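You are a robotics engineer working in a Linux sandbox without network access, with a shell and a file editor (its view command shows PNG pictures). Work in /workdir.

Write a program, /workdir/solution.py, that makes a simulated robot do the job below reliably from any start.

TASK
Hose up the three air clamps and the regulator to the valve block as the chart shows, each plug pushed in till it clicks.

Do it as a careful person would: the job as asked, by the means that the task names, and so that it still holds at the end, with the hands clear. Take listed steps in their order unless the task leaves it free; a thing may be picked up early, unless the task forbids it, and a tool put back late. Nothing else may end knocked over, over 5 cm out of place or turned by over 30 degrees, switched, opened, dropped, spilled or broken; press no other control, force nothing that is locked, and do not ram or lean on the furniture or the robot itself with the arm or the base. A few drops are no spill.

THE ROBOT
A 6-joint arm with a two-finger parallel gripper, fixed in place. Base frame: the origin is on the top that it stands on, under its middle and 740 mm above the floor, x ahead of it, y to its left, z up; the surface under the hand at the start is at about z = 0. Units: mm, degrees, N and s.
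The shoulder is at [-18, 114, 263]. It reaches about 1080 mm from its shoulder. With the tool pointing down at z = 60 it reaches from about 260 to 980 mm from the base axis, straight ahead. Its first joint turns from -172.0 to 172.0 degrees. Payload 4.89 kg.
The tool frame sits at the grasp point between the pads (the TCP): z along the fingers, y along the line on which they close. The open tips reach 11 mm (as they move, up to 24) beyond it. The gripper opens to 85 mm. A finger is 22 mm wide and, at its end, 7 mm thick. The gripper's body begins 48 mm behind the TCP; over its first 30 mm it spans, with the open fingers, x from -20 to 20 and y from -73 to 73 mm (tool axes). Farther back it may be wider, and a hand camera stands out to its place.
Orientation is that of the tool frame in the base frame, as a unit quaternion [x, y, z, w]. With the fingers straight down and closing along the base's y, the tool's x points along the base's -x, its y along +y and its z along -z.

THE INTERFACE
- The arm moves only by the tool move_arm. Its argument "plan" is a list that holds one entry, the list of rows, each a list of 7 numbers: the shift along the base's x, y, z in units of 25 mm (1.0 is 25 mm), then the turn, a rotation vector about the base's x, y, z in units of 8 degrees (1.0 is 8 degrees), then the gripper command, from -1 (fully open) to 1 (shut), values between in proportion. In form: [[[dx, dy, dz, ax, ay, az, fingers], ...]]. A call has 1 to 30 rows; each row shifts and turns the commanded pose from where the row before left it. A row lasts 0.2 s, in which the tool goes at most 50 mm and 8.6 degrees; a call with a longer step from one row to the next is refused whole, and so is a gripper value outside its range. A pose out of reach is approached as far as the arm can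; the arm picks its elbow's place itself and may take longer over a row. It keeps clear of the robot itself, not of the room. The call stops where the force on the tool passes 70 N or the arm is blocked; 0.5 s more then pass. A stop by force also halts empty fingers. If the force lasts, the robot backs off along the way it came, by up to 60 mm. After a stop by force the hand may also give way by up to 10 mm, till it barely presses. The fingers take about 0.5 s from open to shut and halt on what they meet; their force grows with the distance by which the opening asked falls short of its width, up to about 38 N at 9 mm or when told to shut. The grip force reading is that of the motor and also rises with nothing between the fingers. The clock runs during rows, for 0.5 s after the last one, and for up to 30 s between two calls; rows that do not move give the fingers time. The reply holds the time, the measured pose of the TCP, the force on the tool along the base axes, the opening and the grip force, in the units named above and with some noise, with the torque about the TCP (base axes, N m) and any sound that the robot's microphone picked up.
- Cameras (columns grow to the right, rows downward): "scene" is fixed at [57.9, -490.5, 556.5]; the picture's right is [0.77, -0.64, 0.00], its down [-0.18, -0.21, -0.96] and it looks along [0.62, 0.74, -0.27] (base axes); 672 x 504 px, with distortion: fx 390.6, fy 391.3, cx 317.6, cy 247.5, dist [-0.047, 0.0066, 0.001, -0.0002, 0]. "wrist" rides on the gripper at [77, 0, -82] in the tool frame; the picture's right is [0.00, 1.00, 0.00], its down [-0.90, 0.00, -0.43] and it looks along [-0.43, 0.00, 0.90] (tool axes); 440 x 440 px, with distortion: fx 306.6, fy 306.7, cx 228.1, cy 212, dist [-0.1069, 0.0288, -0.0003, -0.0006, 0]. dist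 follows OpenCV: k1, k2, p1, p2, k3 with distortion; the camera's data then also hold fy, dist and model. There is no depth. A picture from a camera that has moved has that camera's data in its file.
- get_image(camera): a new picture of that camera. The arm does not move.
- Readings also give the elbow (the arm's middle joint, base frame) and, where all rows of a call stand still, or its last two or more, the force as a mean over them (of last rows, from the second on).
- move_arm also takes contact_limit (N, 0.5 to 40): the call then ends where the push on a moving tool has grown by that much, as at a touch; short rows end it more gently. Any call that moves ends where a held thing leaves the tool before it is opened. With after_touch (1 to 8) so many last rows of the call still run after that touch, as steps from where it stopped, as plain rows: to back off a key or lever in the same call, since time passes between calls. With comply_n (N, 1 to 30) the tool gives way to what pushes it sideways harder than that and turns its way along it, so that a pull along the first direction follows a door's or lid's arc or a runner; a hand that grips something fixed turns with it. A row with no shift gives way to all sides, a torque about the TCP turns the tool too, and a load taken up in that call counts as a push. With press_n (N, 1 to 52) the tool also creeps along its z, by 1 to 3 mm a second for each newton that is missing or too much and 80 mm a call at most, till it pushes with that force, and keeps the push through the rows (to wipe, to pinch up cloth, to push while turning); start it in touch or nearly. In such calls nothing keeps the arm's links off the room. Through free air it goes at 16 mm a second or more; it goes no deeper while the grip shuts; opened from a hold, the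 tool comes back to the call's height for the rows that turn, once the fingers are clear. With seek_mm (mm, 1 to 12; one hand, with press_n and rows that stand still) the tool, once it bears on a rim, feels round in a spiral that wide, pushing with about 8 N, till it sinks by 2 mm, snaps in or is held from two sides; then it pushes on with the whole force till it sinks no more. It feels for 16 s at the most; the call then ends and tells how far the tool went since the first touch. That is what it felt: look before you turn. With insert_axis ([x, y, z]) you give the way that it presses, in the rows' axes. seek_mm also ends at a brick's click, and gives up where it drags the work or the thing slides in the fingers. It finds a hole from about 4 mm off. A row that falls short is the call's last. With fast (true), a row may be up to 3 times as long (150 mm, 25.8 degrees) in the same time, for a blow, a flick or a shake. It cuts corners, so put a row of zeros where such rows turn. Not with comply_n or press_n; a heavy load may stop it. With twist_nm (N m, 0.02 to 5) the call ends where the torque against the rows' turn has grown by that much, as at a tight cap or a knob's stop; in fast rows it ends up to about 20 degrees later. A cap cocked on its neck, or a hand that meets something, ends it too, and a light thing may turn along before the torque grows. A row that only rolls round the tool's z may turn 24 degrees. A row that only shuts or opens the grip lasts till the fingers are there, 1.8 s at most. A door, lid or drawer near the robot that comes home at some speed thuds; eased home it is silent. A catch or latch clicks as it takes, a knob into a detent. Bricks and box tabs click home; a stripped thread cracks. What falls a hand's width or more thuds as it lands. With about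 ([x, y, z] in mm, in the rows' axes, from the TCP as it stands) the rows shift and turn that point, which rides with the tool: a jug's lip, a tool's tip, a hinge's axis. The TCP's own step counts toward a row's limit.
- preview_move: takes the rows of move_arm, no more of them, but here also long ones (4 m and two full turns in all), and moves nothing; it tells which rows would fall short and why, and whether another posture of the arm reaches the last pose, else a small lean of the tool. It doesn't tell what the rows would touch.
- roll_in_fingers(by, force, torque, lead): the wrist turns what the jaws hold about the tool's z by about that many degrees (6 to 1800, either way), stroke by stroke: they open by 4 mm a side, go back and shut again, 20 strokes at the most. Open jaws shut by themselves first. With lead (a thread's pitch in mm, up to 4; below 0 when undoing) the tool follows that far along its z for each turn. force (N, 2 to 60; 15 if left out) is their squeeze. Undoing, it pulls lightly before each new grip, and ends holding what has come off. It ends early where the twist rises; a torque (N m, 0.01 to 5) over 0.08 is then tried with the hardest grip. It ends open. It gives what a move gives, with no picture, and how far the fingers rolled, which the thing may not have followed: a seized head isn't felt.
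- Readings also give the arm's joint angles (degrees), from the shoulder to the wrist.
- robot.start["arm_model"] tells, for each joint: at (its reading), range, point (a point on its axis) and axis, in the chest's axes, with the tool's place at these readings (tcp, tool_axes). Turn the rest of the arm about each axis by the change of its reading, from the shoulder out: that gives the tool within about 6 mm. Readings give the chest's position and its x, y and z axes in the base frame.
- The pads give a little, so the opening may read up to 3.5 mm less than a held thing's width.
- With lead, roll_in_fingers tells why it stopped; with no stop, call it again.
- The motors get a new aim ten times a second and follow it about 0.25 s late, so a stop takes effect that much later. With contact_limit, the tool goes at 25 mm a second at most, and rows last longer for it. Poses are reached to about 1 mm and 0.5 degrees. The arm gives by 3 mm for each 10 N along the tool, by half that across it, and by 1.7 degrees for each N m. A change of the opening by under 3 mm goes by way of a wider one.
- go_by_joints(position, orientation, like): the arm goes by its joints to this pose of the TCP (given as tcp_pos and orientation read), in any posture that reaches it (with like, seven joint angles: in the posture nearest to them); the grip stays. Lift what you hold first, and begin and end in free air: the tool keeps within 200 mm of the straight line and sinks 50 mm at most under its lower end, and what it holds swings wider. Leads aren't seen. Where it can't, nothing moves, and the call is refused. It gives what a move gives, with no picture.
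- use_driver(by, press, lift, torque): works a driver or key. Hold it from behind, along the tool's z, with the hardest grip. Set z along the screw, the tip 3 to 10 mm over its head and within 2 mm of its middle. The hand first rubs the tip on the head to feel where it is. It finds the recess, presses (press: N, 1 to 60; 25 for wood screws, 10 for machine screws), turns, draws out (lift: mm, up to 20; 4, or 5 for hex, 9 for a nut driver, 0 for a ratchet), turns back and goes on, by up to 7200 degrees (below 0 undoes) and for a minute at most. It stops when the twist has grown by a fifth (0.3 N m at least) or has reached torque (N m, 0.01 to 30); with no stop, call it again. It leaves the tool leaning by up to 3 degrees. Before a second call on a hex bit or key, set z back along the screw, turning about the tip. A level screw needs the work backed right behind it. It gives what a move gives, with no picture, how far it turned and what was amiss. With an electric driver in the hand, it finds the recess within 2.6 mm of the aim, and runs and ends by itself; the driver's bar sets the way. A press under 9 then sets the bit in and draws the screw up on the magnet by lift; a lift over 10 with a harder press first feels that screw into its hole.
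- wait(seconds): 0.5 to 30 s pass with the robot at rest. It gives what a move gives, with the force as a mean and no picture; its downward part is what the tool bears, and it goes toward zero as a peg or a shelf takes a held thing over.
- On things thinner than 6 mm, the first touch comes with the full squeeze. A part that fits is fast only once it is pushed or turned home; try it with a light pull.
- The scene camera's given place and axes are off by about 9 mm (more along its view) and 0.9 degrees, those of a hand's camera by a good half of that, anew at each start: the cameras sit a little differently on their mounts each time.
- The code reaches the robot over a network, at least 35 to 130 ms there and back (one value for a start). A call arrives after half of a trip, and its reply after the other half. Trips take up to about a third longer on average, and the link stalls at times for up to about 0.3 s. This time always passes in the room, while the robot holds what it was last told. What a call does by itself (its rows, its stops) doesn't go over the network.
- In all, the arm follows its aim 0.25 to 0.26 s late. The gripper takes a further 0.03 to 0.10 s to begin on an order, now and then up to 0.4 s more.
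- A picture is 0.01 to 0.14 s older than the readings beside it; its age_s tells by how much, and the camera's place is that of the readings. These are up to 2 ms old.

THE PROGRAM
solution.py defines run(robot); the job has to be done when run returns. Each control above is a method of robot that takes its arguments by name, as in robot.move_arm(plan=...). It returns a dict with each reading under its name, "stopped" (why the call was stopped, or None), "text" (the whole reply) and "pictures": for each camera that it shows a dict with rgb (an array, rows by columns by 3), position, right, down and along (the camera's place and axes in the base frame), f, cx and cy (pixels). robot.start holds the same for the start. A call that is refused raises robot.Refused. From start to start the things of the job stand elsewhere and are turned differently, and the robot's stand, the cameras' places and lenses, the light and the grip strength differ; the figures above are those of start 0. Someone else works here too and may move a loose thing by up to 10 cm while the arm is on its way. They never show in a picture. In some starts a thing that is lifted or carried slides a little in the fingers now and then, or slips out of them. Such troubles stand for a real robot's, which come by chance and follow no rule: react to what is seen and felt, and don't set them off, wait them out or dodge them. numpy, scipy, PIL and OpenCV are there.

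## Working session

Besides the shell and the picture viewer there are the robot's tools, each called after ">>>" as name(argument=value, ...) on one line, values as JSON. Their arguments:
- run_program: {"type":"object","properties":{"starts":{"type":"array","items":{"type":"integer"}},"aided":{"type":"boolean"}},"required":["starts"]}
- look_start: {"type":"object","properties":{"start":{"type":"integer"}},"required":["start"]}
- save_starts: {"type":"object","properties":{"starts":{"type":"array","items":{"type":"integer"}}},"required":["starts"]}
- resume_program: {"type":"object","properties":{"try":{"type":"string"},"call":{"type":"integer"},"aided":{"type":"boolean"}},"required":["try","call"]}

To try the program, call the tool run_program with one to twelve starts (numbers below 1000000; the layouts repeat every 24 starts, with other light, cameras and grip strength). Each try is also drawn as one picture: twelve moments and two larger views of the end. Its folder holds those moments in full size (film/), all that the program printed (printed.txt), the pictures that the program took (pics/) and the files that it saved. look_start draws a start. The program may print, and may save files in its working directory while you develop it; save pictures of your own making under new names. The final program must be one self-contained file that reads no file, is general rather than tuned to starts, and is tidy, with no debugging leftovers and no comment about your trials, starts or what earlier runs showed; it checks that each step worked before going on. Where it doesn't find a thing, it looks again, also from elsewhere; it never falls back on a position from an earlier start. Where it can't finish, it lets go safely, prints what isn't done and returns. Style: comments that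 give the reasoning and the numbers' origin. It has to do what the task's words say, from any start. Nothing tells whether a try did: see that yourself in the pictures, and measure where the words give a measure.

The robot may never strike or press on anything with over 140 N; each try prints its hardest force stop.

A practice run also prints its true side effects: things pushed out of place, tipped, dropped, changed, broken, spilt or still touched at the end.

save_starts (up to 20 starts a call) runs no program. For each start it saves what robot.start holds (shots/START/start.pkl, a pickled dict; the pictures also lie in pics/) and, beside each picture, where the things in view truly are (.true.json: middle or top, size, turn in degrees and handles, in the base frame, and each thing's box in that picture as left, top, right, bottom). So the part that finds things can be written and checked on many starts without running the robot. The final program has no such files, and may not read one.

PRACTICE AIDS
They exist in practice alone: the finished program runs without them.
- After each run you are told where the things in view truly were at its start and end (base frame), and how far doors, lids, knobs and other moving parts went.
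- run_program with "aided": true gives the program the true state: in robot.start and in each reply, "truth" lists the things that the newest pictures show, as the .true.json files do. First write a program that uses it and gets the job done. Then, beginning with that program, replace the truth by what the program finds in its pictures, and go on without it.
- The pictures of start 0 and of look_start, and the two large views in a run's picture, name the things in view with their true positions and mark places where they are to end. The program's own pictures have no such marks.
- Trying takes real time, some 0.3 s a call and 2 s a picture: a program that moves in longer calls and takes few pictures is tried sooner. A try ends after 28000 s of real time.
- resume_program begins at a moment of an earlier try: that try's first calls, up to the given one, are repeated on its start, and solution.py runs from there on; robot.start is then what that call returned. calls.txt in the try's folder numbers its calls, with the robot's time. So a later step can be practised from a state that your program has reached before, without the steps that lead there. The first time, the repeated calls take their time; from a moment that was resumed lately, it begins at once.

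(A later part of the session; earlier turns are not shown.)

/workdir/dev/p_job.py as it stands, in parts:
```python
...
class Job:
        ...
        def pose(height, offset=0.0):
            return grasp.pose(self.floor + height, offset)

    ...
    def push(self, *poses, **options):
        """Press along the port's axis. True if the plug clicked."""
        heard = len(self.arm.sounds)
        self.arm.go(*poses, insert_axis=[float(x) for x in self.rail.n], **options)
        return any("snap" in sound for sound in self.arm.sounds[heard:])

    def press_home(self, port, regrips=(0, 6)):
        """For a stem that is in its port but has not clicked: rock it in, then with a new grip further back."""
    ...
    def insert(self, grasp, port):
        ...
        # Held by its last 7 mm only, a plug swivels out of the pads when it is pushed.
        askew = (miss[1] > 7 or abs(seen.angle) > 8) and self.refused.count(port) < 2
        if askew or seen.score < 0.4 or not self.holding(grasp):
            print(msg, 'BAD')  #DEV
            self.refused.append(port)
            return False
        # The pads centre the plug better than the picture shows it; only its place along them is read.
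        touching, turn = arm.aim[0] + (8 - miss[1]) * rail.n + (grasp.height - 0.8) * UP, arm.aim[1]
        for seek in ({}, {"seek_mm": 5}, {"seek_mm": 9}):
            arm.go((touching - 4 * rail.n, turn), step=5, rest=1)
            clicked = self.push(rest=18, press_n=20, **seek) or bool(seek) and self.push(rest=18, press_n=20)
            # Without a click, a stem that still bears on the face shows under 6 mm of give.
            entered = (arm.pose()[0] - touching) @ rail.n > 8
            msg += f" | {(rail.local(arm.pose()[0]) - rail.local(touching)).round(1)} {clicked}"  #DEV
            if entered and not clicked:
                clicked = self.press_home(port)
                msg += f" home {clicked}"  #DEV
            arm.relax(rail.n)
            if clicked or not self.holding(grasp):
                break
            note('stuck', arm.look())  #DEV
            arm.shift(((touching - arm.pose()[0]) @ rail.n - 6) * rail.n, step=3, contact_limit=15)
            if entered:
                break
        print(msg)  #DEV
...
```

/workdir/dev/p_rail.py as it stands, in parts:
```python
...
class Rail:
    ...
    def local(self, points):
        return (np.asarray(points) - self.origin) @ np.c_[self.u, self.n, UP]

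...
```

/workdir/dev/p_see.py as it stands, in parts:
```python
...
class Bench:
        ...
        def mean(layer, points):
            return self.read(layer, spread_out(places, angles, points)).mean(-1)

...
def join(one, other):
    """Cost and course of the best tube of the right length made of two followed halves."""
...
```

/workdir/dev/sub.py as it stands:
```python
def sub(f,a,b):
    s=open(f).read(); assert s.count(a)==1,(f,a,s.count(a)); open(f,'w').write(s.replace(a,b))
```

View /workdir/dev/m1.png

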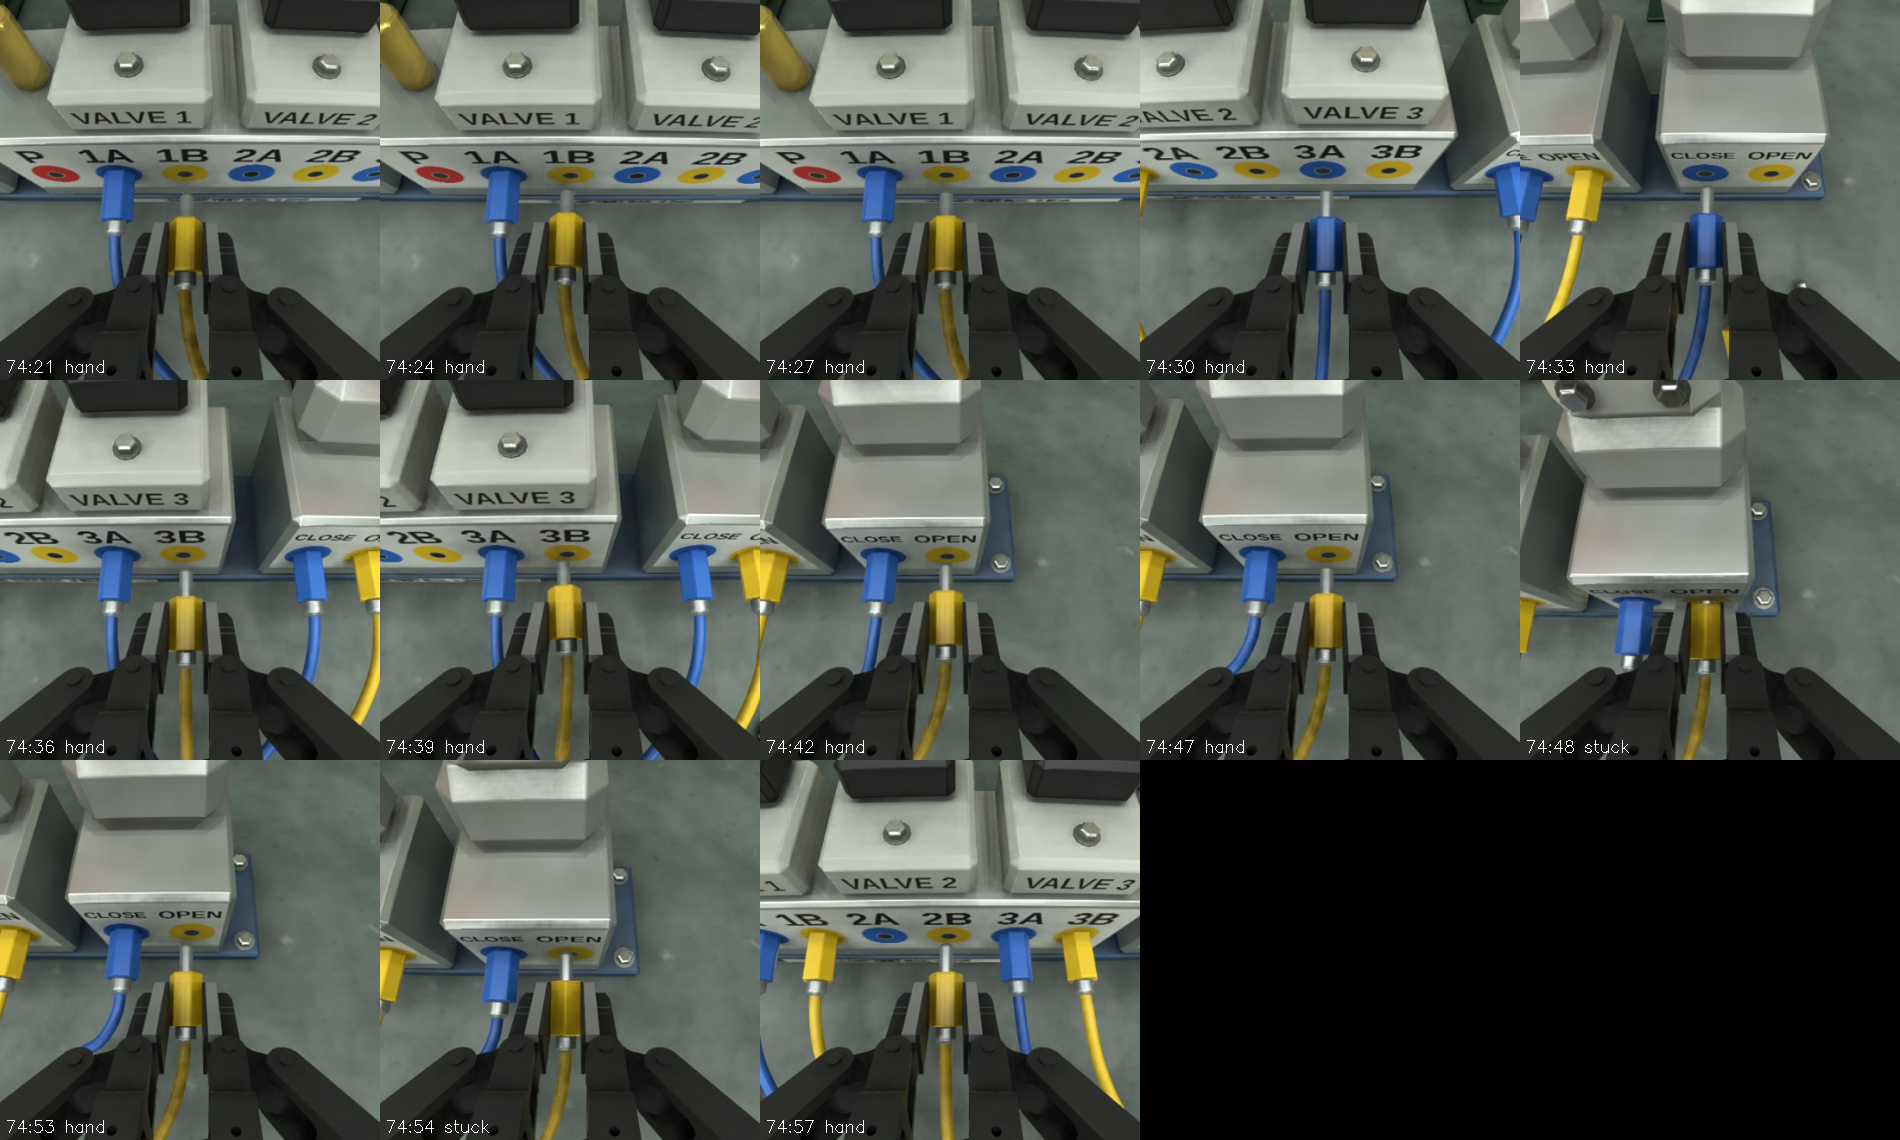

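```bash
cd /workdir/dev; cat > t_push.py <<'E'
import re,glob,sys,numpy as np,collections
C=collections.Counter(); first=[];seek=[];per={}
for pat in sys.argv[1:]:
  for f in sorted(glob.glob(f'/workdir/runs/{pat}*/out.txt')):
    for l in open(f):
        if ' seen [' not in l or 'BAD' in l: continue
        parts=l.strip().split(' | ')[1:]
        key='|'.join(re.sub(r'\[.*\] ','',p) for p in parts); C[key]+=1
        v=[np.array(re.search(r'\[(.*)\]',p).group(1).split(),float) for p in parts]
        s=np.array(re.search(r'seen \[(.*?)\] (-?\d+)',l).expand(r'\1 \2').split(),float)
        per.setdefault(f[14:26],[]).append(key=='True')
        if key=='True': first.append(np.r_[v[0],s])
        elif key=='False|True': seek.append(np.r_[v[1],s,v[0]])
print(C.most_common())
np.set_printoptions(precision=2,suppress=True,linewidth=200)
for n,a in(('first',first),('seek',seek)): print(n,len(a),np.mean(a,0),np.std(a,0))
print({k[-3:]:len(v)-sum(v) for k,v in per.items()})
a=np.array(seek); print(np.histogram(a[:,0],np.arange(-2,2.1,.5))[0],np.histogram(a[:,2],np.arange(-2,2.1,.5))[0],np.histogram(a[:,8],np.arange(-5,5.1,1))[0])
a=np.array(first); print(np.histogram(a[:,0],np.arange(-2,2.1,.5))[0],np.histogram(a[:,2],np.arange(-2,2.1,.5))[0])
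E
python3 t_push.py 028 030 031 032 033; cat x_seek.py | head -40
```

```text
[('True', 487), ('False|True', 94), ('False home True', 40), ('False|False home True', 12), ('False home False', 8), ('False|False|False', 3), ('False|False home False', 1)]
first 487 [-0.   17.41  0.18 -0.15  0.68  0.21] [0.48 1.61 0.46 1.19 2.02 1.43]
seek 94 [-0.06 18.36  0.63 -0.24  1.12 -0.19  0.12  1.88  1.92] [0.47 1.67 0.73 1.88 2.06 1.77 1.78 1.62 1.51]
{'192': 6, '199': 1, '200': 1, '201': 2, '203': 1, '204': 1, '206': 4, '207': 4, '208': 9, '209': 3, '213': 2, '214': 5, '216': 2, '224': 3, '227': 3, '228': 1, '230': 7, '232': 4, '233': 1, '238': 5, '240': 1, '251': 4, '256': 1, '257': 2, '264': 5, '265': 3, '266': 3, '267': 1, '268': 5, '269': 6, '275': 5, '276': 3, '278': 3, '279': 3, '280': 5, '281': 2, '270': 3, '271': 5, '272': 3, '273': 0, '274': 10, '277': 2, '282': 3, '283': 0, '284': 4, '285': 2, '286': 6, '305': 3}
[ 0  2 11 39 28 14  0  0] [ 0  1  5  7 15 35 24  4] [ 0  0  0  0  7 22 28 10 15 10]
[  0   9  55 162 168  85   8   0] [  0   5  24 100 245  94  11   7]
from resume import *
def run(robot):
    job = job_at(robot, '016_start33', plugged=(), opening=0); arm, rail = job.arm, job.rail
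    p0 = arm.pose()[0]
    ax=[float(x) for x in rail.n]
    def show(tag): print(tag, arm.reply['clock'], (rail.local(arm.pose()[0])-rail.local(p0)).round(1), (arm.force()@np.c_[rail.u,rail.n,UP]).round(1), arm.reply['wrist_torque'], arm.reply['stopped'], arm.reply.get('heard'))
    arm.go(rest=29, press_n=20, seek_mm=5, insert_axis=ax); show('seek'); print(arm.reply['text'])
    arm.go(rest=3); show('still')
    arm.go(rest=15, press_n=20, insert_axis=ax); show('press20'); print(arm.reply['text'])
    arm.go(rest=3); show('still')
    arm.go(rest=15, press_n=30, insert_axis=ax); show('press30')
    arm.go(rest=3); show('still')
    arm.fingers(25); show('open')
    arm.go(rest=3); show('still')
    print('end')
```

```bash
cd /workdir/dev; python3 - <<'E'
from sub import sub
sub('p_job.py','''        for seek in ({}, {"seek_mm": 5}, {"seek_mm": 9}):
            arm.go((touching - 4 * rail.n, turn), step=5, rest=1)
            clicked = self.push(rest=18, press_n=20, **seek) or bool(seek) and self.push(rest=18, press_n=20)
            # Without a click, a stem that still bears on the face shows under 6 mm of give.
            entered = (arm.pose()[0] - touching) @ rail.n > 8
            msg += f" | {(rail.local(arm.pose()[0]) - rail.local(touching)).round(1)} {clicked}"  #DEV
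            if entered and not clicked:
                clicked = self.press_home(port)
''','''        dz = (-0.5, 0.2, 0.9)[(port + os.getpid()) % 3]; touching = touching + dz * UP; msg += f' dz{dz}'  #DEV
        # A hard push on a stem that bears on the rim would tip the plug in the pads, so the first is light.
        for feel in ({"rest": 8, "press_n": 8}, {"rest": 18, "press_n": 20, "seek_mm": 5}, {"rest": 18, "press_n": 20, "seek_mm": 9}):
            arm.go((touching - 4 * rail.n, turn), step=5, rest=1)
            clicked = self.push(**feel)
            # The picture gives the stem's tip to within about 4 mm.
            entered = (arm.pose()[0] - touching) @ rail.n > 5
            msg += f" | {(rail.local(arm.pose()[0]) - rail.local(touching)).round(1)} {clicked}"  #DEV
            if entered and not clicked:
                clicked = self.push(rest=15, press_n=20)
                msg += f" on {(rail.local(arm.pose()[0]) - rail.local(touching)).round(1)} {clicked}"  #DEV
            if entered and not clicked:
                clicked = self.press_home(port)
''')
E
python3 -c "import p_job"
```

```text
(no output)
```

>>> run_program(starts=[274,208,287,329,288,299,302,304,296,300,310,292])

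```text
start 274: the program ran to its end; ended at 1252 s after 719 calls; force stops 0; side effects: none; picture: runs/034_start274/film.png
truly, at the start (base frame, mm): red air hose middle [228.0, -313.0, 4.0]; red hose plug middle [224.0, -184.0, 8.0], turned -9.0 degrees; red hose plug middle [270.0, -191.0, 8.0], turned -9.0 degrees; blue air hose middle [302.0, -301.0, 4.0]; blue hose plug middle [320.0, -173.0, 8.0], turned -19.0 degrees; blue hose plug middle [365.0, -188.0, 8.0], turned -19.0 degrees; yellow air hose middle [441.0, -288.0, 4.0]; yellow hose plug middle [435.0, -159.0, 8.0], turned -8.0 degrees; yellow hose plug middle [481.0, -165.0, 8.0], turned -8.0 degrees; blue air hose middle [547.0, -253.0, 6.0]; blue hose plug middle [531.0, -125.0, 8.0], turned -2.0 degrees; blue hose plug middle [561.0, -128.0, 8.0], turned 3.0 degrees; yellow air hose middle [602.0, -250.0, 6.0]; yellow hose plug middle [615.0, -122.0, 8.0], turned -17.0 degrees; yellow hose plug middle [656.0, -132.0, 8.0], turned -15.0 degrees; blue air hose middle [727.0, -308.0, 4.0]
truly, at the end (base frame, mm): red air hose middle [349.0, -188.0, 37.0]; red hose plug middle [255.0, -69.0, 50.0], turned 1.0 degrees; red hose plug middle [442.0, -70.0, 50.0], turned 0.0 degrees; blue air hose middle [446.0, -184.0, 37.0]; blue hose plug middle [337.0, -69.0, 50.0], turned 1.0 degrees; blue hose plug middle [550.0, -69.0, 50.0], turned 0.0 degrees; yellow air hose middle [484.0, -183.0, 32.0]; yellow hose plug middle [374.0, -69.0, 50.0], turned 2.0 degrees; yellow hose plug middle [586.0, -69.0, 50.0], turned -1.0 degrees; blue air hose middle [586.0, -141.0, 39.0]; blue hose plug middle [478.0, -69.0, 50.0], turned 0.0 degrees; blue hose plug middle [727.0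, -69.0, 50.0], turned -1.0 degrees; yellow air hose middle [641.0, -178.0, 33.0]; yellow hose plug middle [514.0, -69.0, 49.0], turned 0.0 degrees; yellow hose plug middle [763.0, -69.0, 50.0], turned -1.0 degrees; blue air hose middle [722.0, -184.0, 30.0]
RESULT 14 1252.2 []

start 208: the program ran to its end; ended at 2996 s after 1723 calls; force stops 0; side effects: none; picture: runs/034_start208/film.png
truly, at the start (base frame, mm): red air hose middle [383.0, 216.0, 4.0]; red hose plug middle [268.0, 156.0, 8.0], turned 107.0 degrees; red hose plug middle [254.0, 201.0, 8.0], turned 107.0 degrees; blue air hose middle [445.0, 374.0, 4.0]; blue hose plug middle [320.0, 341.0, 8.0], turned 94.0 degrees; blue hose plug middle [317.0, 384.0, 8.0], turned 97.0 degrees; yellow air hose middle [378.0, 404.0, 7.0]; yellow hose plug middle [257.0, 374.0, 10.0], turned -68.0 degrees; yellow hose plug middle [254.0, 406.0, 8.0], turned -96.0 degrees; blue air hose middle [360.0, 466.0, 6.0]; blue hose plug middle [237.0, 495.0, 8.0], turned 66.0 degrees; blue hose plug middle [245.0, 524.0, 8.0], turned 72.0 degrees; yellow air hose middle [383.0, 666.0, 8.0]; yellow hose plug middle [317.0, 561.0, 9.0], turned -27.0 degrees; yellow hose plug middle [280.0, 592.0, 8.0], turned -56.0 degrees; blue air hose middle [350.0, 682.0, 12.0]
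truly, at the end (base frame, mm): red air hose middle [289.0, 300.0, 43.0]; red hose plug middle [169.0, 205.0, 50.0], turned 91.0 degrees; red hose plug middle [169.0, 392.0, 50.0], turned 90.0 degrees; blue air hose middle [285.0, 396.0, 42.0]; blue hose plug middle [169.0, 287.0, 50.0], turned 91.0 degrees; blue hose plug middle [169.0, 500.0, 50.0], turned 90.0 degrees; yellow air hose middle [285.0, 429.0, 39.0]; yellow hose plug middle [169.0, 536.0, 50.0], turned -91.0 degrees; yellow hose plug middle [169.0, 323.0, 50.0], turned -89.0 degrees; blue air hose middle [276.0, 547.0, 34.0]; blue hose plug middle [169.0, 428.0, 50.0], turned 91.0 degrees; blue hose plug middle [170.0, 677.0, 50.0], turned 91.0 degrees; yellow air hose middle [272.0, 592.0, 28.0]; yellow hose plug middle [169.0, 713.0, 50.0], turned -89.0 degrees; yellow hose plug middle [169.0, 464.0, 50.0], turned -87.0 degrees; blue air hose middle [284.0, 678.0, 41.0]
RESULT 14 2996.1 ['thud', 'thud']

start 287: the program ran to its end; ended at 1214 s after 680 calls; force stops 0; side effects: none; picture: runs/034_start287/film.png
truly, at the start (base frame, mm): red air hose middle [391.0, 253.0, 6.0]; red hose plug middle [294.0, 170.0, 8.0], turned 123.0 degrees; red hose plug middle [282.0, 188.0, 8.0], turned 128.0 degrees; blue air hose middle [339.0, 240.0, 10.0]; blue hose plug middle [219.0, 272.0, 9.0], turned -98.0 degrees; blue hose plug middle [226.0, 297.0, 8.0], turned -122.0 degrees; yellow air hose middle [304.0, 391.0, 4.0]; yellow hose plug middle [176.0, 374.0, 8.0], turned 87.0 degrees; yellow hose plug middle [178.0, 421.0, 8.0], turned 87.0 degrees; blue air hose middle [304.0, 525.0, 17.0]; blue hose plug middle [190.0, 467.0, 9.0], turned 98.0 degrees; blue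 hose plug middle [175.0, 521.0, 8.0], turned 100.0 degrees; yellow air hose middle [298.0, 631.0, 7.0]; yellow hose plug middle [187.0, 570.0, 8.0], turned 112.0 degrees; yellow hose plug middle [171.0, 614.0, 8.0], turned 112.0 degrees; blue air hose middle [383.0, 587.0, 6.0]
truly, at the end (base frame, mm): red air hose middle [238.0, 312.0, 44.0]; red hose plug middle [119.0, 205.0, 50.0], turned 91.0 degrees; red hose plug middle [119.0, 392.0, 50.0], turned 90.0 degrees; blue air hose middle [215.0, 400.0, 44.0]; blue hose plug middle [119.0, 500.0, 50.0], turned -90.0 degrees; blue hose plug middle [119.0, 287.0, 50.0], turned -89.0 degrees; yellow air hose middle [235.0, 429.0, 36.0]; yellow hose plug middle [119.0, 323.0, 50.0], turned 91.0 degrees; yellow hose plug middle [119.0, 536.0, 50.0], turned 89.0 degrees; blue air hose middle [228.0, 550.0, 35.0]; blue hose plug middle [119.0, 428.0, 50.0], turned 93.0 degrees; blue hose plug middle [119.0, 676.0, 50.0], turned 89.0 degrees; yellow air hose middle [230.0, 586.0, 34.0]; yellow hose plug middle [119.0, 464.0, 50.0], turned 91.0 degrees; yellow hose plug middle [119.0, 712.0, 50.0], turned 89.0 degrees; blue air hose middle [234.0, 673.0, 32.0]
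RESULT 14 1213.5 []

start 329: the program ran to its end; ended at 1599 s after 839 calls; force stops 0; side effects: none; picture: runs/034_start329/film.png
truly, at the start (base frame, mm): red air hose middle [215.0, -255.0, 4.0]; red hose plug middle [186.0, -129.0, 8.0], turned 2.0 degrees; red hose plug middle [233.0, -128.0, 8.0], turned 2.0 degrees; blue air hose middle [366.0, -330.0, 4.0]; blue hose plug middle [325.0, -208.0, 8.0], turned 8.0 degrees; blue hose plug middle [372.0, -202.0, 8.0], turned 8.0 degrees; yellow air hose middle [449.0, -282.0, 4.0]; yellow hose plug middle [441.0, -153.0, 8.0], turned -7.0 degrees; yellow hose plug middle [487.0, -158.0, 8.0], turned -7.0 degrees; blue air hose middle [576.0, -244.0, 4.0]; blue hose plug middle [554.0, -117.0, 8.0], turned 0.0 degrees; blue hose plug middle [601.0, -117.0, 8.0], turned 0.0 degrees; yellow air hose middle [752.0, -259.0, 19.0]; yellow hose plug middle [667.0, -166.0, 9.0], turned -122.0 degrees; yellow hose plug middle [690.0, -151.0, 8.0], turned -150.0 degrees; blue air hose middle [814.0, -297.0, 19.0]
truly, at the end (base frame, mm): red air hose middle [349.0, -188.0, 41.0]; red hose plug middle [255.0, -69.0, 50.0], turned 0.0 degrees; red hose plug middle [442.0, -69.0, 50.0], turned 0.0 degrees; blue air hose middle [445.0, -185.0, 40.0]; blue hose plug middle [337.0, -69.0, 50.0], turned 1.0 degrees; blue hose plug middle [550.0, -69.0, 50.0], turned 0.0 degrees; yellow air hose middle [479.0, -185.0, 38.0]; yellow hose plug middle [373.0, -69.0, 50.0], turned 1.0 degrees; yellow hose plug middle [586.0, -69.0, 50.0], turned -1.0 degrees; blue air hose middle [599.0, -178.0, 35.0]; blue hose plug middle [478.0, -69.0, 50.0], turned 1.0 degrees; blue hose plug middle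 [727.0, -69.0, 50.0], turned -1.0 degrees; yellow air hose middle [636.0, -170.0, 34.0]; yellow hose plug middle [763.0, -69.0, 50.0], turned 178.0 degrees; yellow hose plug middle [515.0, -69.0, 50.0], turned -179.0 degrees; blue air hose middle [726.0, -182.0, 46.0]
RESULT 14 1598.6 ['thud']

start 288: the program ran to its end; ended at 1494 s after 844 calls; force stops 0; side effects: none; picture: runs/034_start288/film.png
truly, at the start (base frame, mm): red air hose middle [437.0, 128.0, 4.0]; red hose plug middle [318.0, 179.0, 8.0], turned 56.0 degrees; red hose plug middle [344.0, 218.0, 8.0], turned 56.0 degrees; blue air hose middle [408.0, 267.0, 4.0]; blue hose plug middle [279.0, 277.0, 8.0], turned 75.0 degrees; blue hose plug middle [292.0, 323.0, 8.0], turned 75.0 degrees; yellow air hose middle [425.0, 596.0, 17.0]; yellow hose plug middle [382.0, 477.0, 10.0], turned -16.0 degrees; yellow hose plug middle [357.0, 493.0, 10.0], turned -39.0 degrees; blue air hose middle [402.0, 470.0, 4.0]; blue hose plug middle [286.0, 528.0, 8.0], turned 54.0 degrees; blue hose plug middle [314.0, 563.0, 8.0], turned 54.0 degrees; yellow air hose middle [404.0, 667.0, 4.0]; yellow hose plug middle [286.0, 619.0, 8.0], turned 101.0 degrees; yellow hose plug middle [274.0, 664.0, 8.0], turned 101.0 degrees; blue air hose middle [468.0, 678.0, 10.0]
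truly, at the end (base frame, mm): red air hose middle [338.0, 348.0, 38.0]; red hose plug middle [219.0, 255.0, 50.0], turned 90.0 degrees; red hose plug middle [219.0, 442.0, 50.0], turned 90.0 degrees; blue air hose middle [334.0, 445.0, 38.0]; blue hose plug middle [219.0, 337.0, 50.0], turned 91.0 degrees; blue hose plug middle [219.0, 550.0, 50.0], turned 90.0 degrees; yellow air hose middle [331.0, 485.0, 35.0]; yellow hose plug middle [219.0, 586.0, 50.0], turned -90.0 degrees; yellow hose plug middle [219.0, 373.0, 50.0], turned -89.0 degrees; blue air hose middle [327.0, 607.0, 36.0]; blue hose plug middle [219.0, 478.0, 50.0], turned 91.0 degrees; yellow air hose middle [329.0, 638.0, 34.0]; yellow hose plug middle [219.0, 514.0, 50.0], turned 91.0 degrees; blue air hose middle [336.0, 721.0, 36.0]; blue hose plug middle [219.0, 622.0, 50.0], turned -90.0 degrees; yellow air hose middle [337.0, 759.0, 45.0]
RESULT 14 1494.0 []

start 299: the program ran to its end; ended at 1751 s after 930 calls; force stops 0; side effects: none; picture: runs/034_start299/film.png
truly, at the start (base frame, mm): red air hose middle [281.0, -301.0, 9.0]; red hose plug middle [169.0, -236.0, 8.0], turned 50.0 degrees; red hose plug middle [192.0, -211.0, 8.0], turned 54.0 degrees; blue air hose middle [307.0, -291.0, 6.0]; blue hose plug middle [264.0, -175.0, 9.0], turned -153.0 degrees; blue hose plug middle [292.0, -165.0, 8.0], turned -178.0 degrees; yellow air hose middle [442.0, -292.0, 4.0]; yellow hose plug middle [411.0, -167.0, 8.0], turned 4.0 degrees; yellow hose plug middle [458.0, -164.0, 8.0], turned 3.0 degrees; blue air hose middle [529.0, -277.0, 4.0]; blue hose plug middle [546.0, -148.0, 8.0], turned -18.0 degrees; blue hose plug middle [590.0, -164.0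, 8.0], turned -18.0 degrees; yellow air hose middle [646.0, -268.0, 4.0]; yellow hose plug middle [645.0, -139.0, 8.0], turned -10.0 degrees; yellow hose plug middle [692.0, -147.0, 8.0], turned -10.0 degrees; blue air hose middle [826.0, -269.0, 14.0]
truly, at the end (base frame, mm): red air hose middle [344.0, -189.0, 43.0]; red hose plug middle [255.0, -69.0, 50.0], turned 1.0 degrees; red hose plug middle [442.0, -69.0, 50.0], turned 0.0 degrees; blue air hose middle [439.0, -186.0, 43.0]; blue hose plug middle [550.0, -69.0, 50.0], turned 179.0 degrees; blue hose plug middle [337.0, -69.0, 50.0], turned -179.0 degrees; yellow air hose middle [482.0, -157.0, 41.0]; yellow hose plug middle [373.0, -69.0, 50.0], turned 0.0 degrees; yellow hose plug middle [586.0, -69.0, 50.0], turned -1.0 degrees; blue air hose middle [603.0, -177.0, 29.0]; blue hose plug middle [478.0, -69.0, 50.0], turned 1.0 degrees; blue hose plug middle [727.0, -69.0, 50.0], turned -1.0 degrees; yellow air hose middle [638.0, -178.0, 31.0]; yellow hose plug middle [514.0, -69.0, 50.0], turned 1.0 degrees; yellow hose plug middle [763.0, -69.0, 50.0], turned -1.0 degrees; blue air hose middle [732.0, -186.0, 35.0]
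RESULT 14 1750.4 []

start 302: the program ran to its end; ended at 3291 s after 1926 calls; force stops 0; side effects: none; picture: runs/034_start302/film.png
truly, at the start (base frame, mm): red air hose middle [450.0, 163.0, 4.0]; red hose plug middle [326.0, 199.0, 8.0], turned 64.0 degrees; red hose plug middle [342.0, 232.0, 8.0], turned 68.0 degrees; blue air hose middle [390.0, 285.0, 4.0]; blue hose plug middle [269.0, 322.0, 8.0], turned 62.0 degrees; blue hose plug middle [285.0, 364.0, 8.0], turned 62.0 degrees; yellow air hose middle [469.0, 482.0, 4.0]; yellow hose plug middle [346.0, 443.0, 8.0], turned 97.0 degrees; yellow hose plug middle [341.0, 489.0, 8.0], turned 97.0 degrees; blue air hose middle [412.0, 598.0, 4.0]; blue hose plug middle [292.0, 548.0, 8.0], turned 102.0 degrees; blue hose plug middle [283.0, 594.0, 8.0], turned 102.0 degrees; yellow air hose middle [408.0, 692.0, 11.0]; yellow hose plug middle [291.0, 649.0, 9.0], turned -64.0 degrees; yellow hose plug middle [284.0, 675.0, 8.0], turned -89.0 degrees; blue air hose middle [409.0, 720.0, 5.0]
truly, at the end (base frame, mm): red air hose middle [338.0, 349.0, 36.0]; red hose plug middle [219.0, 255.0, 50.0], turned 91.0 degrees; red hose plug middle [219.0, 442.0, 50.0], turned 89.0 degrees; blue air hose middle [334.0, 445.0, 34.0]; blue hose plug middle [219.0, 337.0, 50.0], turned 91.0 degrees; blue hose plug middle [219.0, 550.0, 50.0], turned 90.0 degrees; yellow air hose middle [331.0, 486.0, 28.0]; yellow hose plug middle [219.0, 373.0, 50.0], turned 91.0 degrees; yellow hose plug middle [219.0, 586.0, 50.0], turned 89.0 degrees; blue air hose middle [325.0, 598.0, 26.0]; blue hose plug middle [219.0, 478.0, 50.0], turned 91.0 degrees; blue hose plug middle [219.0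, 727.0, 50.0], turned 90.0 degrees; yellow air hose middle [301.0, 846.0, 38.0]; yellow hose plug middle [237.0, 783.0, 9.0], turned -108.0 degrees; yellow hose plug middle [260.0, 734.0, 8.0], turned -32.0 degrees; blue air hose middle [325.0, 676.0, 32.0]
RESULT 11 3291.0 ['thud, thud']

start 304: the program ran to its end; ended at 645 s after 382 calls; force stops 0; side effects: hose blue a is still touched; picture: runs/034_start304/film.png
truly, at the start (base frame, mm): red air hose middle [380.0, 216.0, 4.0]; red hose plug middle [266.0, 156.0, 8.0], turned 107.0 degrees; red hose plug middle [252.0, 201.0, 8.0], turned 107.0 degrees; blue air hose middle [443.0, 374.0, 4.0]; blue hose plug middle [318.0, 341.0, 8.0], turned 94.0 degrees; blue hose plug middle [315.0, 384.0, 8.0], turned 97.0 degrees; yellow air hose middle [376.0, 404.0, 7.0]; yellow hose plug middle [255.0, 374.0, 10.0], turned -68.0 degrees; yellow hose plug middle [251.0, 406.0, 8.0], turned -96.0 degrees; blue air hose middle [357.0, 466.0, 6.0]; blue hose plug middle [234.0, 495.0, 8.0], turned 66.0 degrees; blue hose plug middle [243.0, 524.0, 8.0], turned 72.0 degrees; yellow air hose middle [381.0, 666.0, 8.0]; yellow hose plug middle [315.0, 561.0, 9.0], turned -27.0 degrees; yellow hose plug middle [278.0, 592.0, 8.0], turned -56.0 degrees; blue air hose middle [348.0, 682.0, 12.0]
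truly, at the end (base frame, mm): red air hose middle [380.0, 216.0, 4.0]; red hose plug middle [266.0, 156.0, 8.0], turned 107.0 degrees; red hose plug middle [252.0, 201.0, 8.0], turned 107.0 degrees; blue air hose middle [443.0, 374.0, 4.0]; blue hose plug middle [318.0, 341.0, 8.0], turned 94.0 degrees; blue hose plug middle [315.0, 383.0, 8.0], turned 97.0 degrees; yellow air hose middle [363.0, 372.0, 12.0]; yellow hose plug middle [233.0, 380.0, 8.0], turned -80.0 degrees; yellow hose plug middle [245.0, 318.0, 8.0], turned -78.0 degrees; blue air hose middle [278.0, 553.0, 37.0]; blue hose plug middle [167.0, 428.0, 50.0], turned 92.0 degrees; blue hose plug middle [167.0, 677.0, 50.0], turned 89.0 degrees; yellow air hose middle [277.0, 588.0, 41.0]; yellow hose plug middle [167.0, 712.0, 50.0], turned -91.0 degrees; yellow hose plug middle [167.0, 465.0, 50.0], turned -88.0 degrees; blue air hose middle [263.0, 627.0, 68.0]

start 296: the program ran to its end; ended at 1410 s after 783 calls; force stops 0; side effects: none; picture: runs/034_start296/film.png
truly, at the start (base frame, mm): red air hose middle [459.0, 193.0, 4.0]; red hose plug middle [336.0, 153.0, 8.0], turned 98.0 degrees; red hose plug middle [330.0, 199.0, 8.0], turned 98.0 degrees; blue air hose middle [393.0, 350.0, 5.0]; blue hose plug middle [300.0, 260.0, 8.0], turned 123.0 degrees; blue hose plug middle [274.0, 300.0, 8.0], turned 122.0 degrees; yellow air hose middle [432.0, 345.0, 13.0]; yellow hose plug middle [307.0, 357.0, 8.0], turned -92.0 degrees; yellow hose plug middle [315.0, 391.0, 8.0], turned -114.0 degrees; blue air hose middle [393.0, 445.0, 6.0]; blue hose plug middle [270.0, 483.0, 8.0], turned 63.0 degrees; blue hose plug middle [289.0, 521.0, 8.0], turned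 64.0 degrees; yellow air hose middle [461.0, 553.0, 4.0]; yellow hose plug middle [332.0, 566.0, 8.0], turned 74.0 degrees; yellow hose plug middle [345.0, 611.0, 8.0], turned 74.0 degrees; blue air hose middle [394.0, 690.0, 4.0]
truly, at the end (base frame, mm): red air hose middle [337.0, 299.0, 41.0]; red hose plug middle [218.0, 205.0, 50.0], turned 90.0 degrees; red hose plug middle [218.0, 392.0, 50.0], turned 90.0 degrees; blue air hose middle [333.0, 394.0, 37.0]; blue hose plug middle [218.0, 287.0, 50.0], turned 91.0 degrees; blue hose plug middle [218.0, 500.0, 50.0], turned 89.0 degrees; yellow air hose middle [331.0, 421.0, 35.0]; yellow hose plug middle [218.0, 536.0, 50.0], turned -91.0 degrees; yellow hose plug middle [218.0, 323.0, 50.0], turned -91.0 degrees; blue air hose middle [327.0, 552.0, 32.0]; blue hose plug middle [218.0, 428.0, 50.0], turned 91.0 degrees; blue hose plug middle [218.0, 677.0, 50.0], turned 89.0 degrees; yellow air hose middle [327.0, 588.0, 34.0]; yellow hose plug middle [218.0, 464.0, 50.0], turned 91.0 degrees; yellow hose plug middle [218.0, 713.0, 50.0], turned 89.0 degrees; blue air hose middle [334.0, 674.0, 36.0]
RESULT 14 1410.2 []

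start 300: the program ran to its end; ended at 1876 s after 978 calls; force stops 0; side effects: none; picture: runs/034_start300/film.png
truly, at the start (base frame, mm): red air hose middle [367.0, 104.0, 4.0]; red hose plug middle [241.0, 131.0, 8.0], turned 67.0 degrees; red hose plug middle [259.0, 175.0, 8.0], turned 67.0 degrees; blue air hose middle [380.0, 286.0, 6.0]; blue hose plug middle [261.0, 241.0, 9.0], turned -64.0 degrees; blue hose plug middle [257.0, 281.0, 8.0], turned -94.0 degrees; yellow air hose middle [363.0, 351.0, 6.0]; yellow hose plug middle [237.0, 343.0, 8.0], turned 83.0 degrees; yellow hose plug middle [237.0, 385.0, 8.0], turned 84.0 degrees; blue air hose middle [335.0, 444.0, 4.0]; blue hose plug middle [214.0, 489.0, 8.0], turned 59.0 degrees; blue hose plug middle [238.0, 530.0, 8.0], turned 59.0 degrees; yellow air hose middle [357.0, 690.0, 13.0]; yellow hose plug middle [275.0, 597.0, 9.0], turned -35.0 degrees; yellow hose plug middle [250.0, 625.0, 9.0], turned -62.0 degrees; blue air hose middle [348.0, 630.0, 8.0]
truly, at the end (base frame, mm): red air hose middle [286.0, 300.0, 43.0]; red hose plug middle [167.0, 206.0, 50.0], turned 90.0 degrees; red hose plug middle [167.0, 393.0, 50.0], turned 90.0 degrees; blue air hose middle [282.0, 393.0, 42.0]; blue hose plug middle [167.0, 500.0, 50.0], turned -91.0 degrees; blue hose plug middle [167.0, 288.0, 50.0], turned -89.0 degrees; yellow air hose middle [282.0, 429.0, 39.0]; yellow hose plug middle [167.0, 324.0, 50.0], turned 91.0 degrees; yellow hose plug middle [167.0, 536.0, 50.0], turned 89.0 degrees; blue air hose middle [252.0, 543.0, 37.0]; blue hose plug middle [167.0, 429.0, 50.0], turned 90.0 degrees; blue hose plug middle [167.0, 677.0, 50.0], turned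 90.0 degrees; yellow air hose middle [277.0, 590.0, 38.0]; yellow hose plug middle [167.0, 713.0, 50.0], turned -92.0 degrees; yellow hose plug middle [167.0, 465.0, 50.0], turned -89.0 degrees; blue air hose middle [282.0, 672.0, 32.0]
RESULT 14 1876.3 ['thud']

start 310: the program ran to its end; ended at 1382 s after 774 calls; force stops 0; side effects: none; picture: runs/034_start310/film.png
truly, at the start (base frame, mm): red air hose middle [176.0, -308.0, 4.0]; red hose plug middle [200.0, -181.0, 8.0], turned -21.0 degrees; red hose plug middle [244.0, -199.0, 8.0], turned -21.0 degrees; blue air hose middle [328.0, -309.0, 4.0]; blue hose plug middle [311.0, -181.0, 8.0], turned -3.0 degrees; blue hose plug middle [358.0, -184.0, 8.0], turned -3.0 degrees; yellow air hose middle [466.0, -280.0, 4.0]; yellow hose plug middle [410.0, -164.0, 8.0], turned 15.0 degrees; yellow hose plug middle [456.0, -152.0, 8.0], turned 15.0 degrees; blue air hose middle [563.0, -259.0, 6.0]; blue hose plug middle [540.0, -130.0, 8.0], turned 0.0 degrees; blue hose plug middle [598.0, -135.0, 8.0], turned -5.0 degrees; yellow air hose middle [578.0, -291.0, 9.0]; yellow hose plug middle [643.0, -183.0, 9.0], turned -40.0 degrees; yellow hose plug middle [671.0, -202.0, 9.0], turned -38.0 degrees; blue air hose middle [833.0, -312.0, 9.0]
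truly, at the end (base frame, mm): red air hose middle [349.0, -188.0, 39.0]; red hose plug middle [255.0, -69.0, 50.0], turned 1.0 degrees; red hose plug middle [442.0, -69.0, 50.0], turned 0.0 degrees; blue air hose middle [445.0, -185.0, 38.0]; blue hose plug middle [337.0, -69.0, 50.0], turned 1.0 degrees; blue hose plug middle [550.0, -69.0, 50.0], turned 0.0 degrees; yellow air hose middle [480.0, -184.0, 36.0]; yellow hose plug middle [373.0, -69.0, 50.0], turned 1.0 degrees; yellow hose plug middle [586.0, -69.0, 50.0], turned 0.0 degrees; blue air hose middle [608.0, -176.0, 30.0]; blue hose plug middle [478.0, -69.0, 50.0], turned 1.0 degrees; blue hose plug middle [727.0, -69.0, 50.0], turned -1.0 degrees; yellow air hose middle [627.0, -177.0, 32.0]; yellow hose plug middle [514.0, -69.0, 50.0], turned 0.0 degrees; yellow hose plug middle [763.0, -69.0, 50.0], turned 0.0 degrees; blue air hose middle [719.0, -181.0, 34.0]
RESULT 14 1382.1 []

start 292: the program ran to its end; ended at 1438 s after 818 calls; force stops 0; side effects: none; picture: runs/034_start292/film.png
truly, at the start (base frame, mm): red air hose middle [524.0, 272.0, 6.0]; red hose plug middle [419.0, 179.0, 8.0], turned 120.0 degrees; red hose plug middle [389.0, 309.0, 8.0], turned 87.0 degrees; blue air hose middle [411.0, 306.0, 4.0]; blue hose plug middle [280.0, 292.0, 8.0], turned 86.0 degrees; blue hose plug middle [289.0, 341.0, 8.0], turned 88.0 degrees; yellow air hose middle [387.0, 435.0, 4.0]; yellow hose plug middle [258.0, 442.0, 8.0], turned 76.0 degrees; yellow hose plug middle [270.0, 487.0, 8.0], turned 76.0 degrees; blue air hose middle [408.0, 642.0, 6.0]; blue hose plug middle [313.0, 555.0, 8.0], turned 123.0 degrees; blue hose plug middle [293.0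, 586.0, 8.0], turned 125.0 degrees; yellow air hose middle [420.0, 689.0, 6.0]; yellow hose plug middle [293.0, 668.0, 8.0], turned 90.0 degrees; yellow hose plug middle [294.0, 708.0, 8.0], turned 92.0 degrees; blue air hose middle [393.0, 803.0, 4.0]
truly, at the end (base frame, mm): red air hose middle [338.0, 349.0, 38.0]; red hose plug middle [219.0, 255.0, 50.0], turned 91.0 degrees; red hose plug middle [219.0, 442.0, 50.0], turned 90.0 degrees; blue air hose middle [334.0, 444.0, 36.0]; blue hose plug middle [219.0, 337.0, 50.0], turned 90.0 degrees; blue hose plug middle [219.0, 550.0, 50.0], turned 89.0 degrees; yellow air hose middle [334.0, 481.0, 34.0]; yellow hose plug middle [219.0, 373.0, 50.0], turned 91.0 degrees; yellow hose plug middle [219.0, 586.0, 50.0], turned 89.0 degrees; blue air hose middle [328.0, 603.0, 31.0]; blue hose plug middle [220.0, 478.0, 50.0], turned 91.0 degrees; yellow air hose middle [328.0, 636.0, 33.0]; yellow hose plug middle [219.0, 514.0, 50.0], turned 90.0 degrees; blue air hose middle [336.0, 724.0, 35.0]; blue hose plug middle [219.0, 622.0, 50.0], turned 91.0 degrees; yellow air hose middle [336.0, 761.0, 40.0]
RESULT 14 1437.5 []
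```

```bash
cd /workdir/dev; ls; wc -l p_*.py; cat build.py; ls /workdir; ls /workdir/tries 2>/dev/null | tail -15
```

```text
__pycache__
ba0.py
bak
brief.py
build.py
col.py
current.txt
data.py
ev.py
head.txt
kin.py
l1.txt
l2.txt
lib0.py
m1.png
m2.png
mont.py
p_arm.py
p_base.py
p_grasp.py
p_job.py
p_kin.py
p_rail.py
p_see.py
p_setup.py
p_survey.py
resume.py
resume.txt
sub.py
t1.py
t_af.py
t_after.py
t_all.py
t_chart.py
t_comb.py
t_depth.py
t_det.py
t_gap.py
t_hid.py
t_lay.py
t_layouts.py
t_legs.py
t_lev.py
t_lookdown.py
t_pin.py
t_push.py
t_r3.py
t_reach.py
t_reach2.py
t_seat.py
t_see.py
t_sing.py
t_slant.py
t_sm2.py
t_smoke.py
t_sv.py
t_trace.py
t_tw.py
t_unx.py
t_why.py
tops.py
tri.py
wrapper.py
x_af.py
x_comb.py
x_go.py
x_lift.py
x_seek.py
z.png
zoom.py
   110 p_arm.py
   145 p_base.py
   212 p_grasp.py
   738 p_job.py
    37 p_kin.py
   110 p_rail.py
   232 p_see.py
    73 p_setup.py
   170 p_survey.py
  1827 total
import re,sys
parts=[]
for f in 'p_base p_kin p_arm p_rail p_setup p_see p_grasp p_survey p_job'.split():
    lines=[l for l in open(f'/workdir/dev/{f}.py').read().split('\n') if not l.rstrip().endswith('#DEV') and l.strip()!='ok = \\']
    parts.append('\n'.join(lines).strip('\n'))
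text=open('/workdir/dev/head.txt').read()+'\n\n\n'.join(parts)+'\n'
open(sys.argv[1],'w').write(text)
dev
pics
runs
shots
solution.py
start0
```

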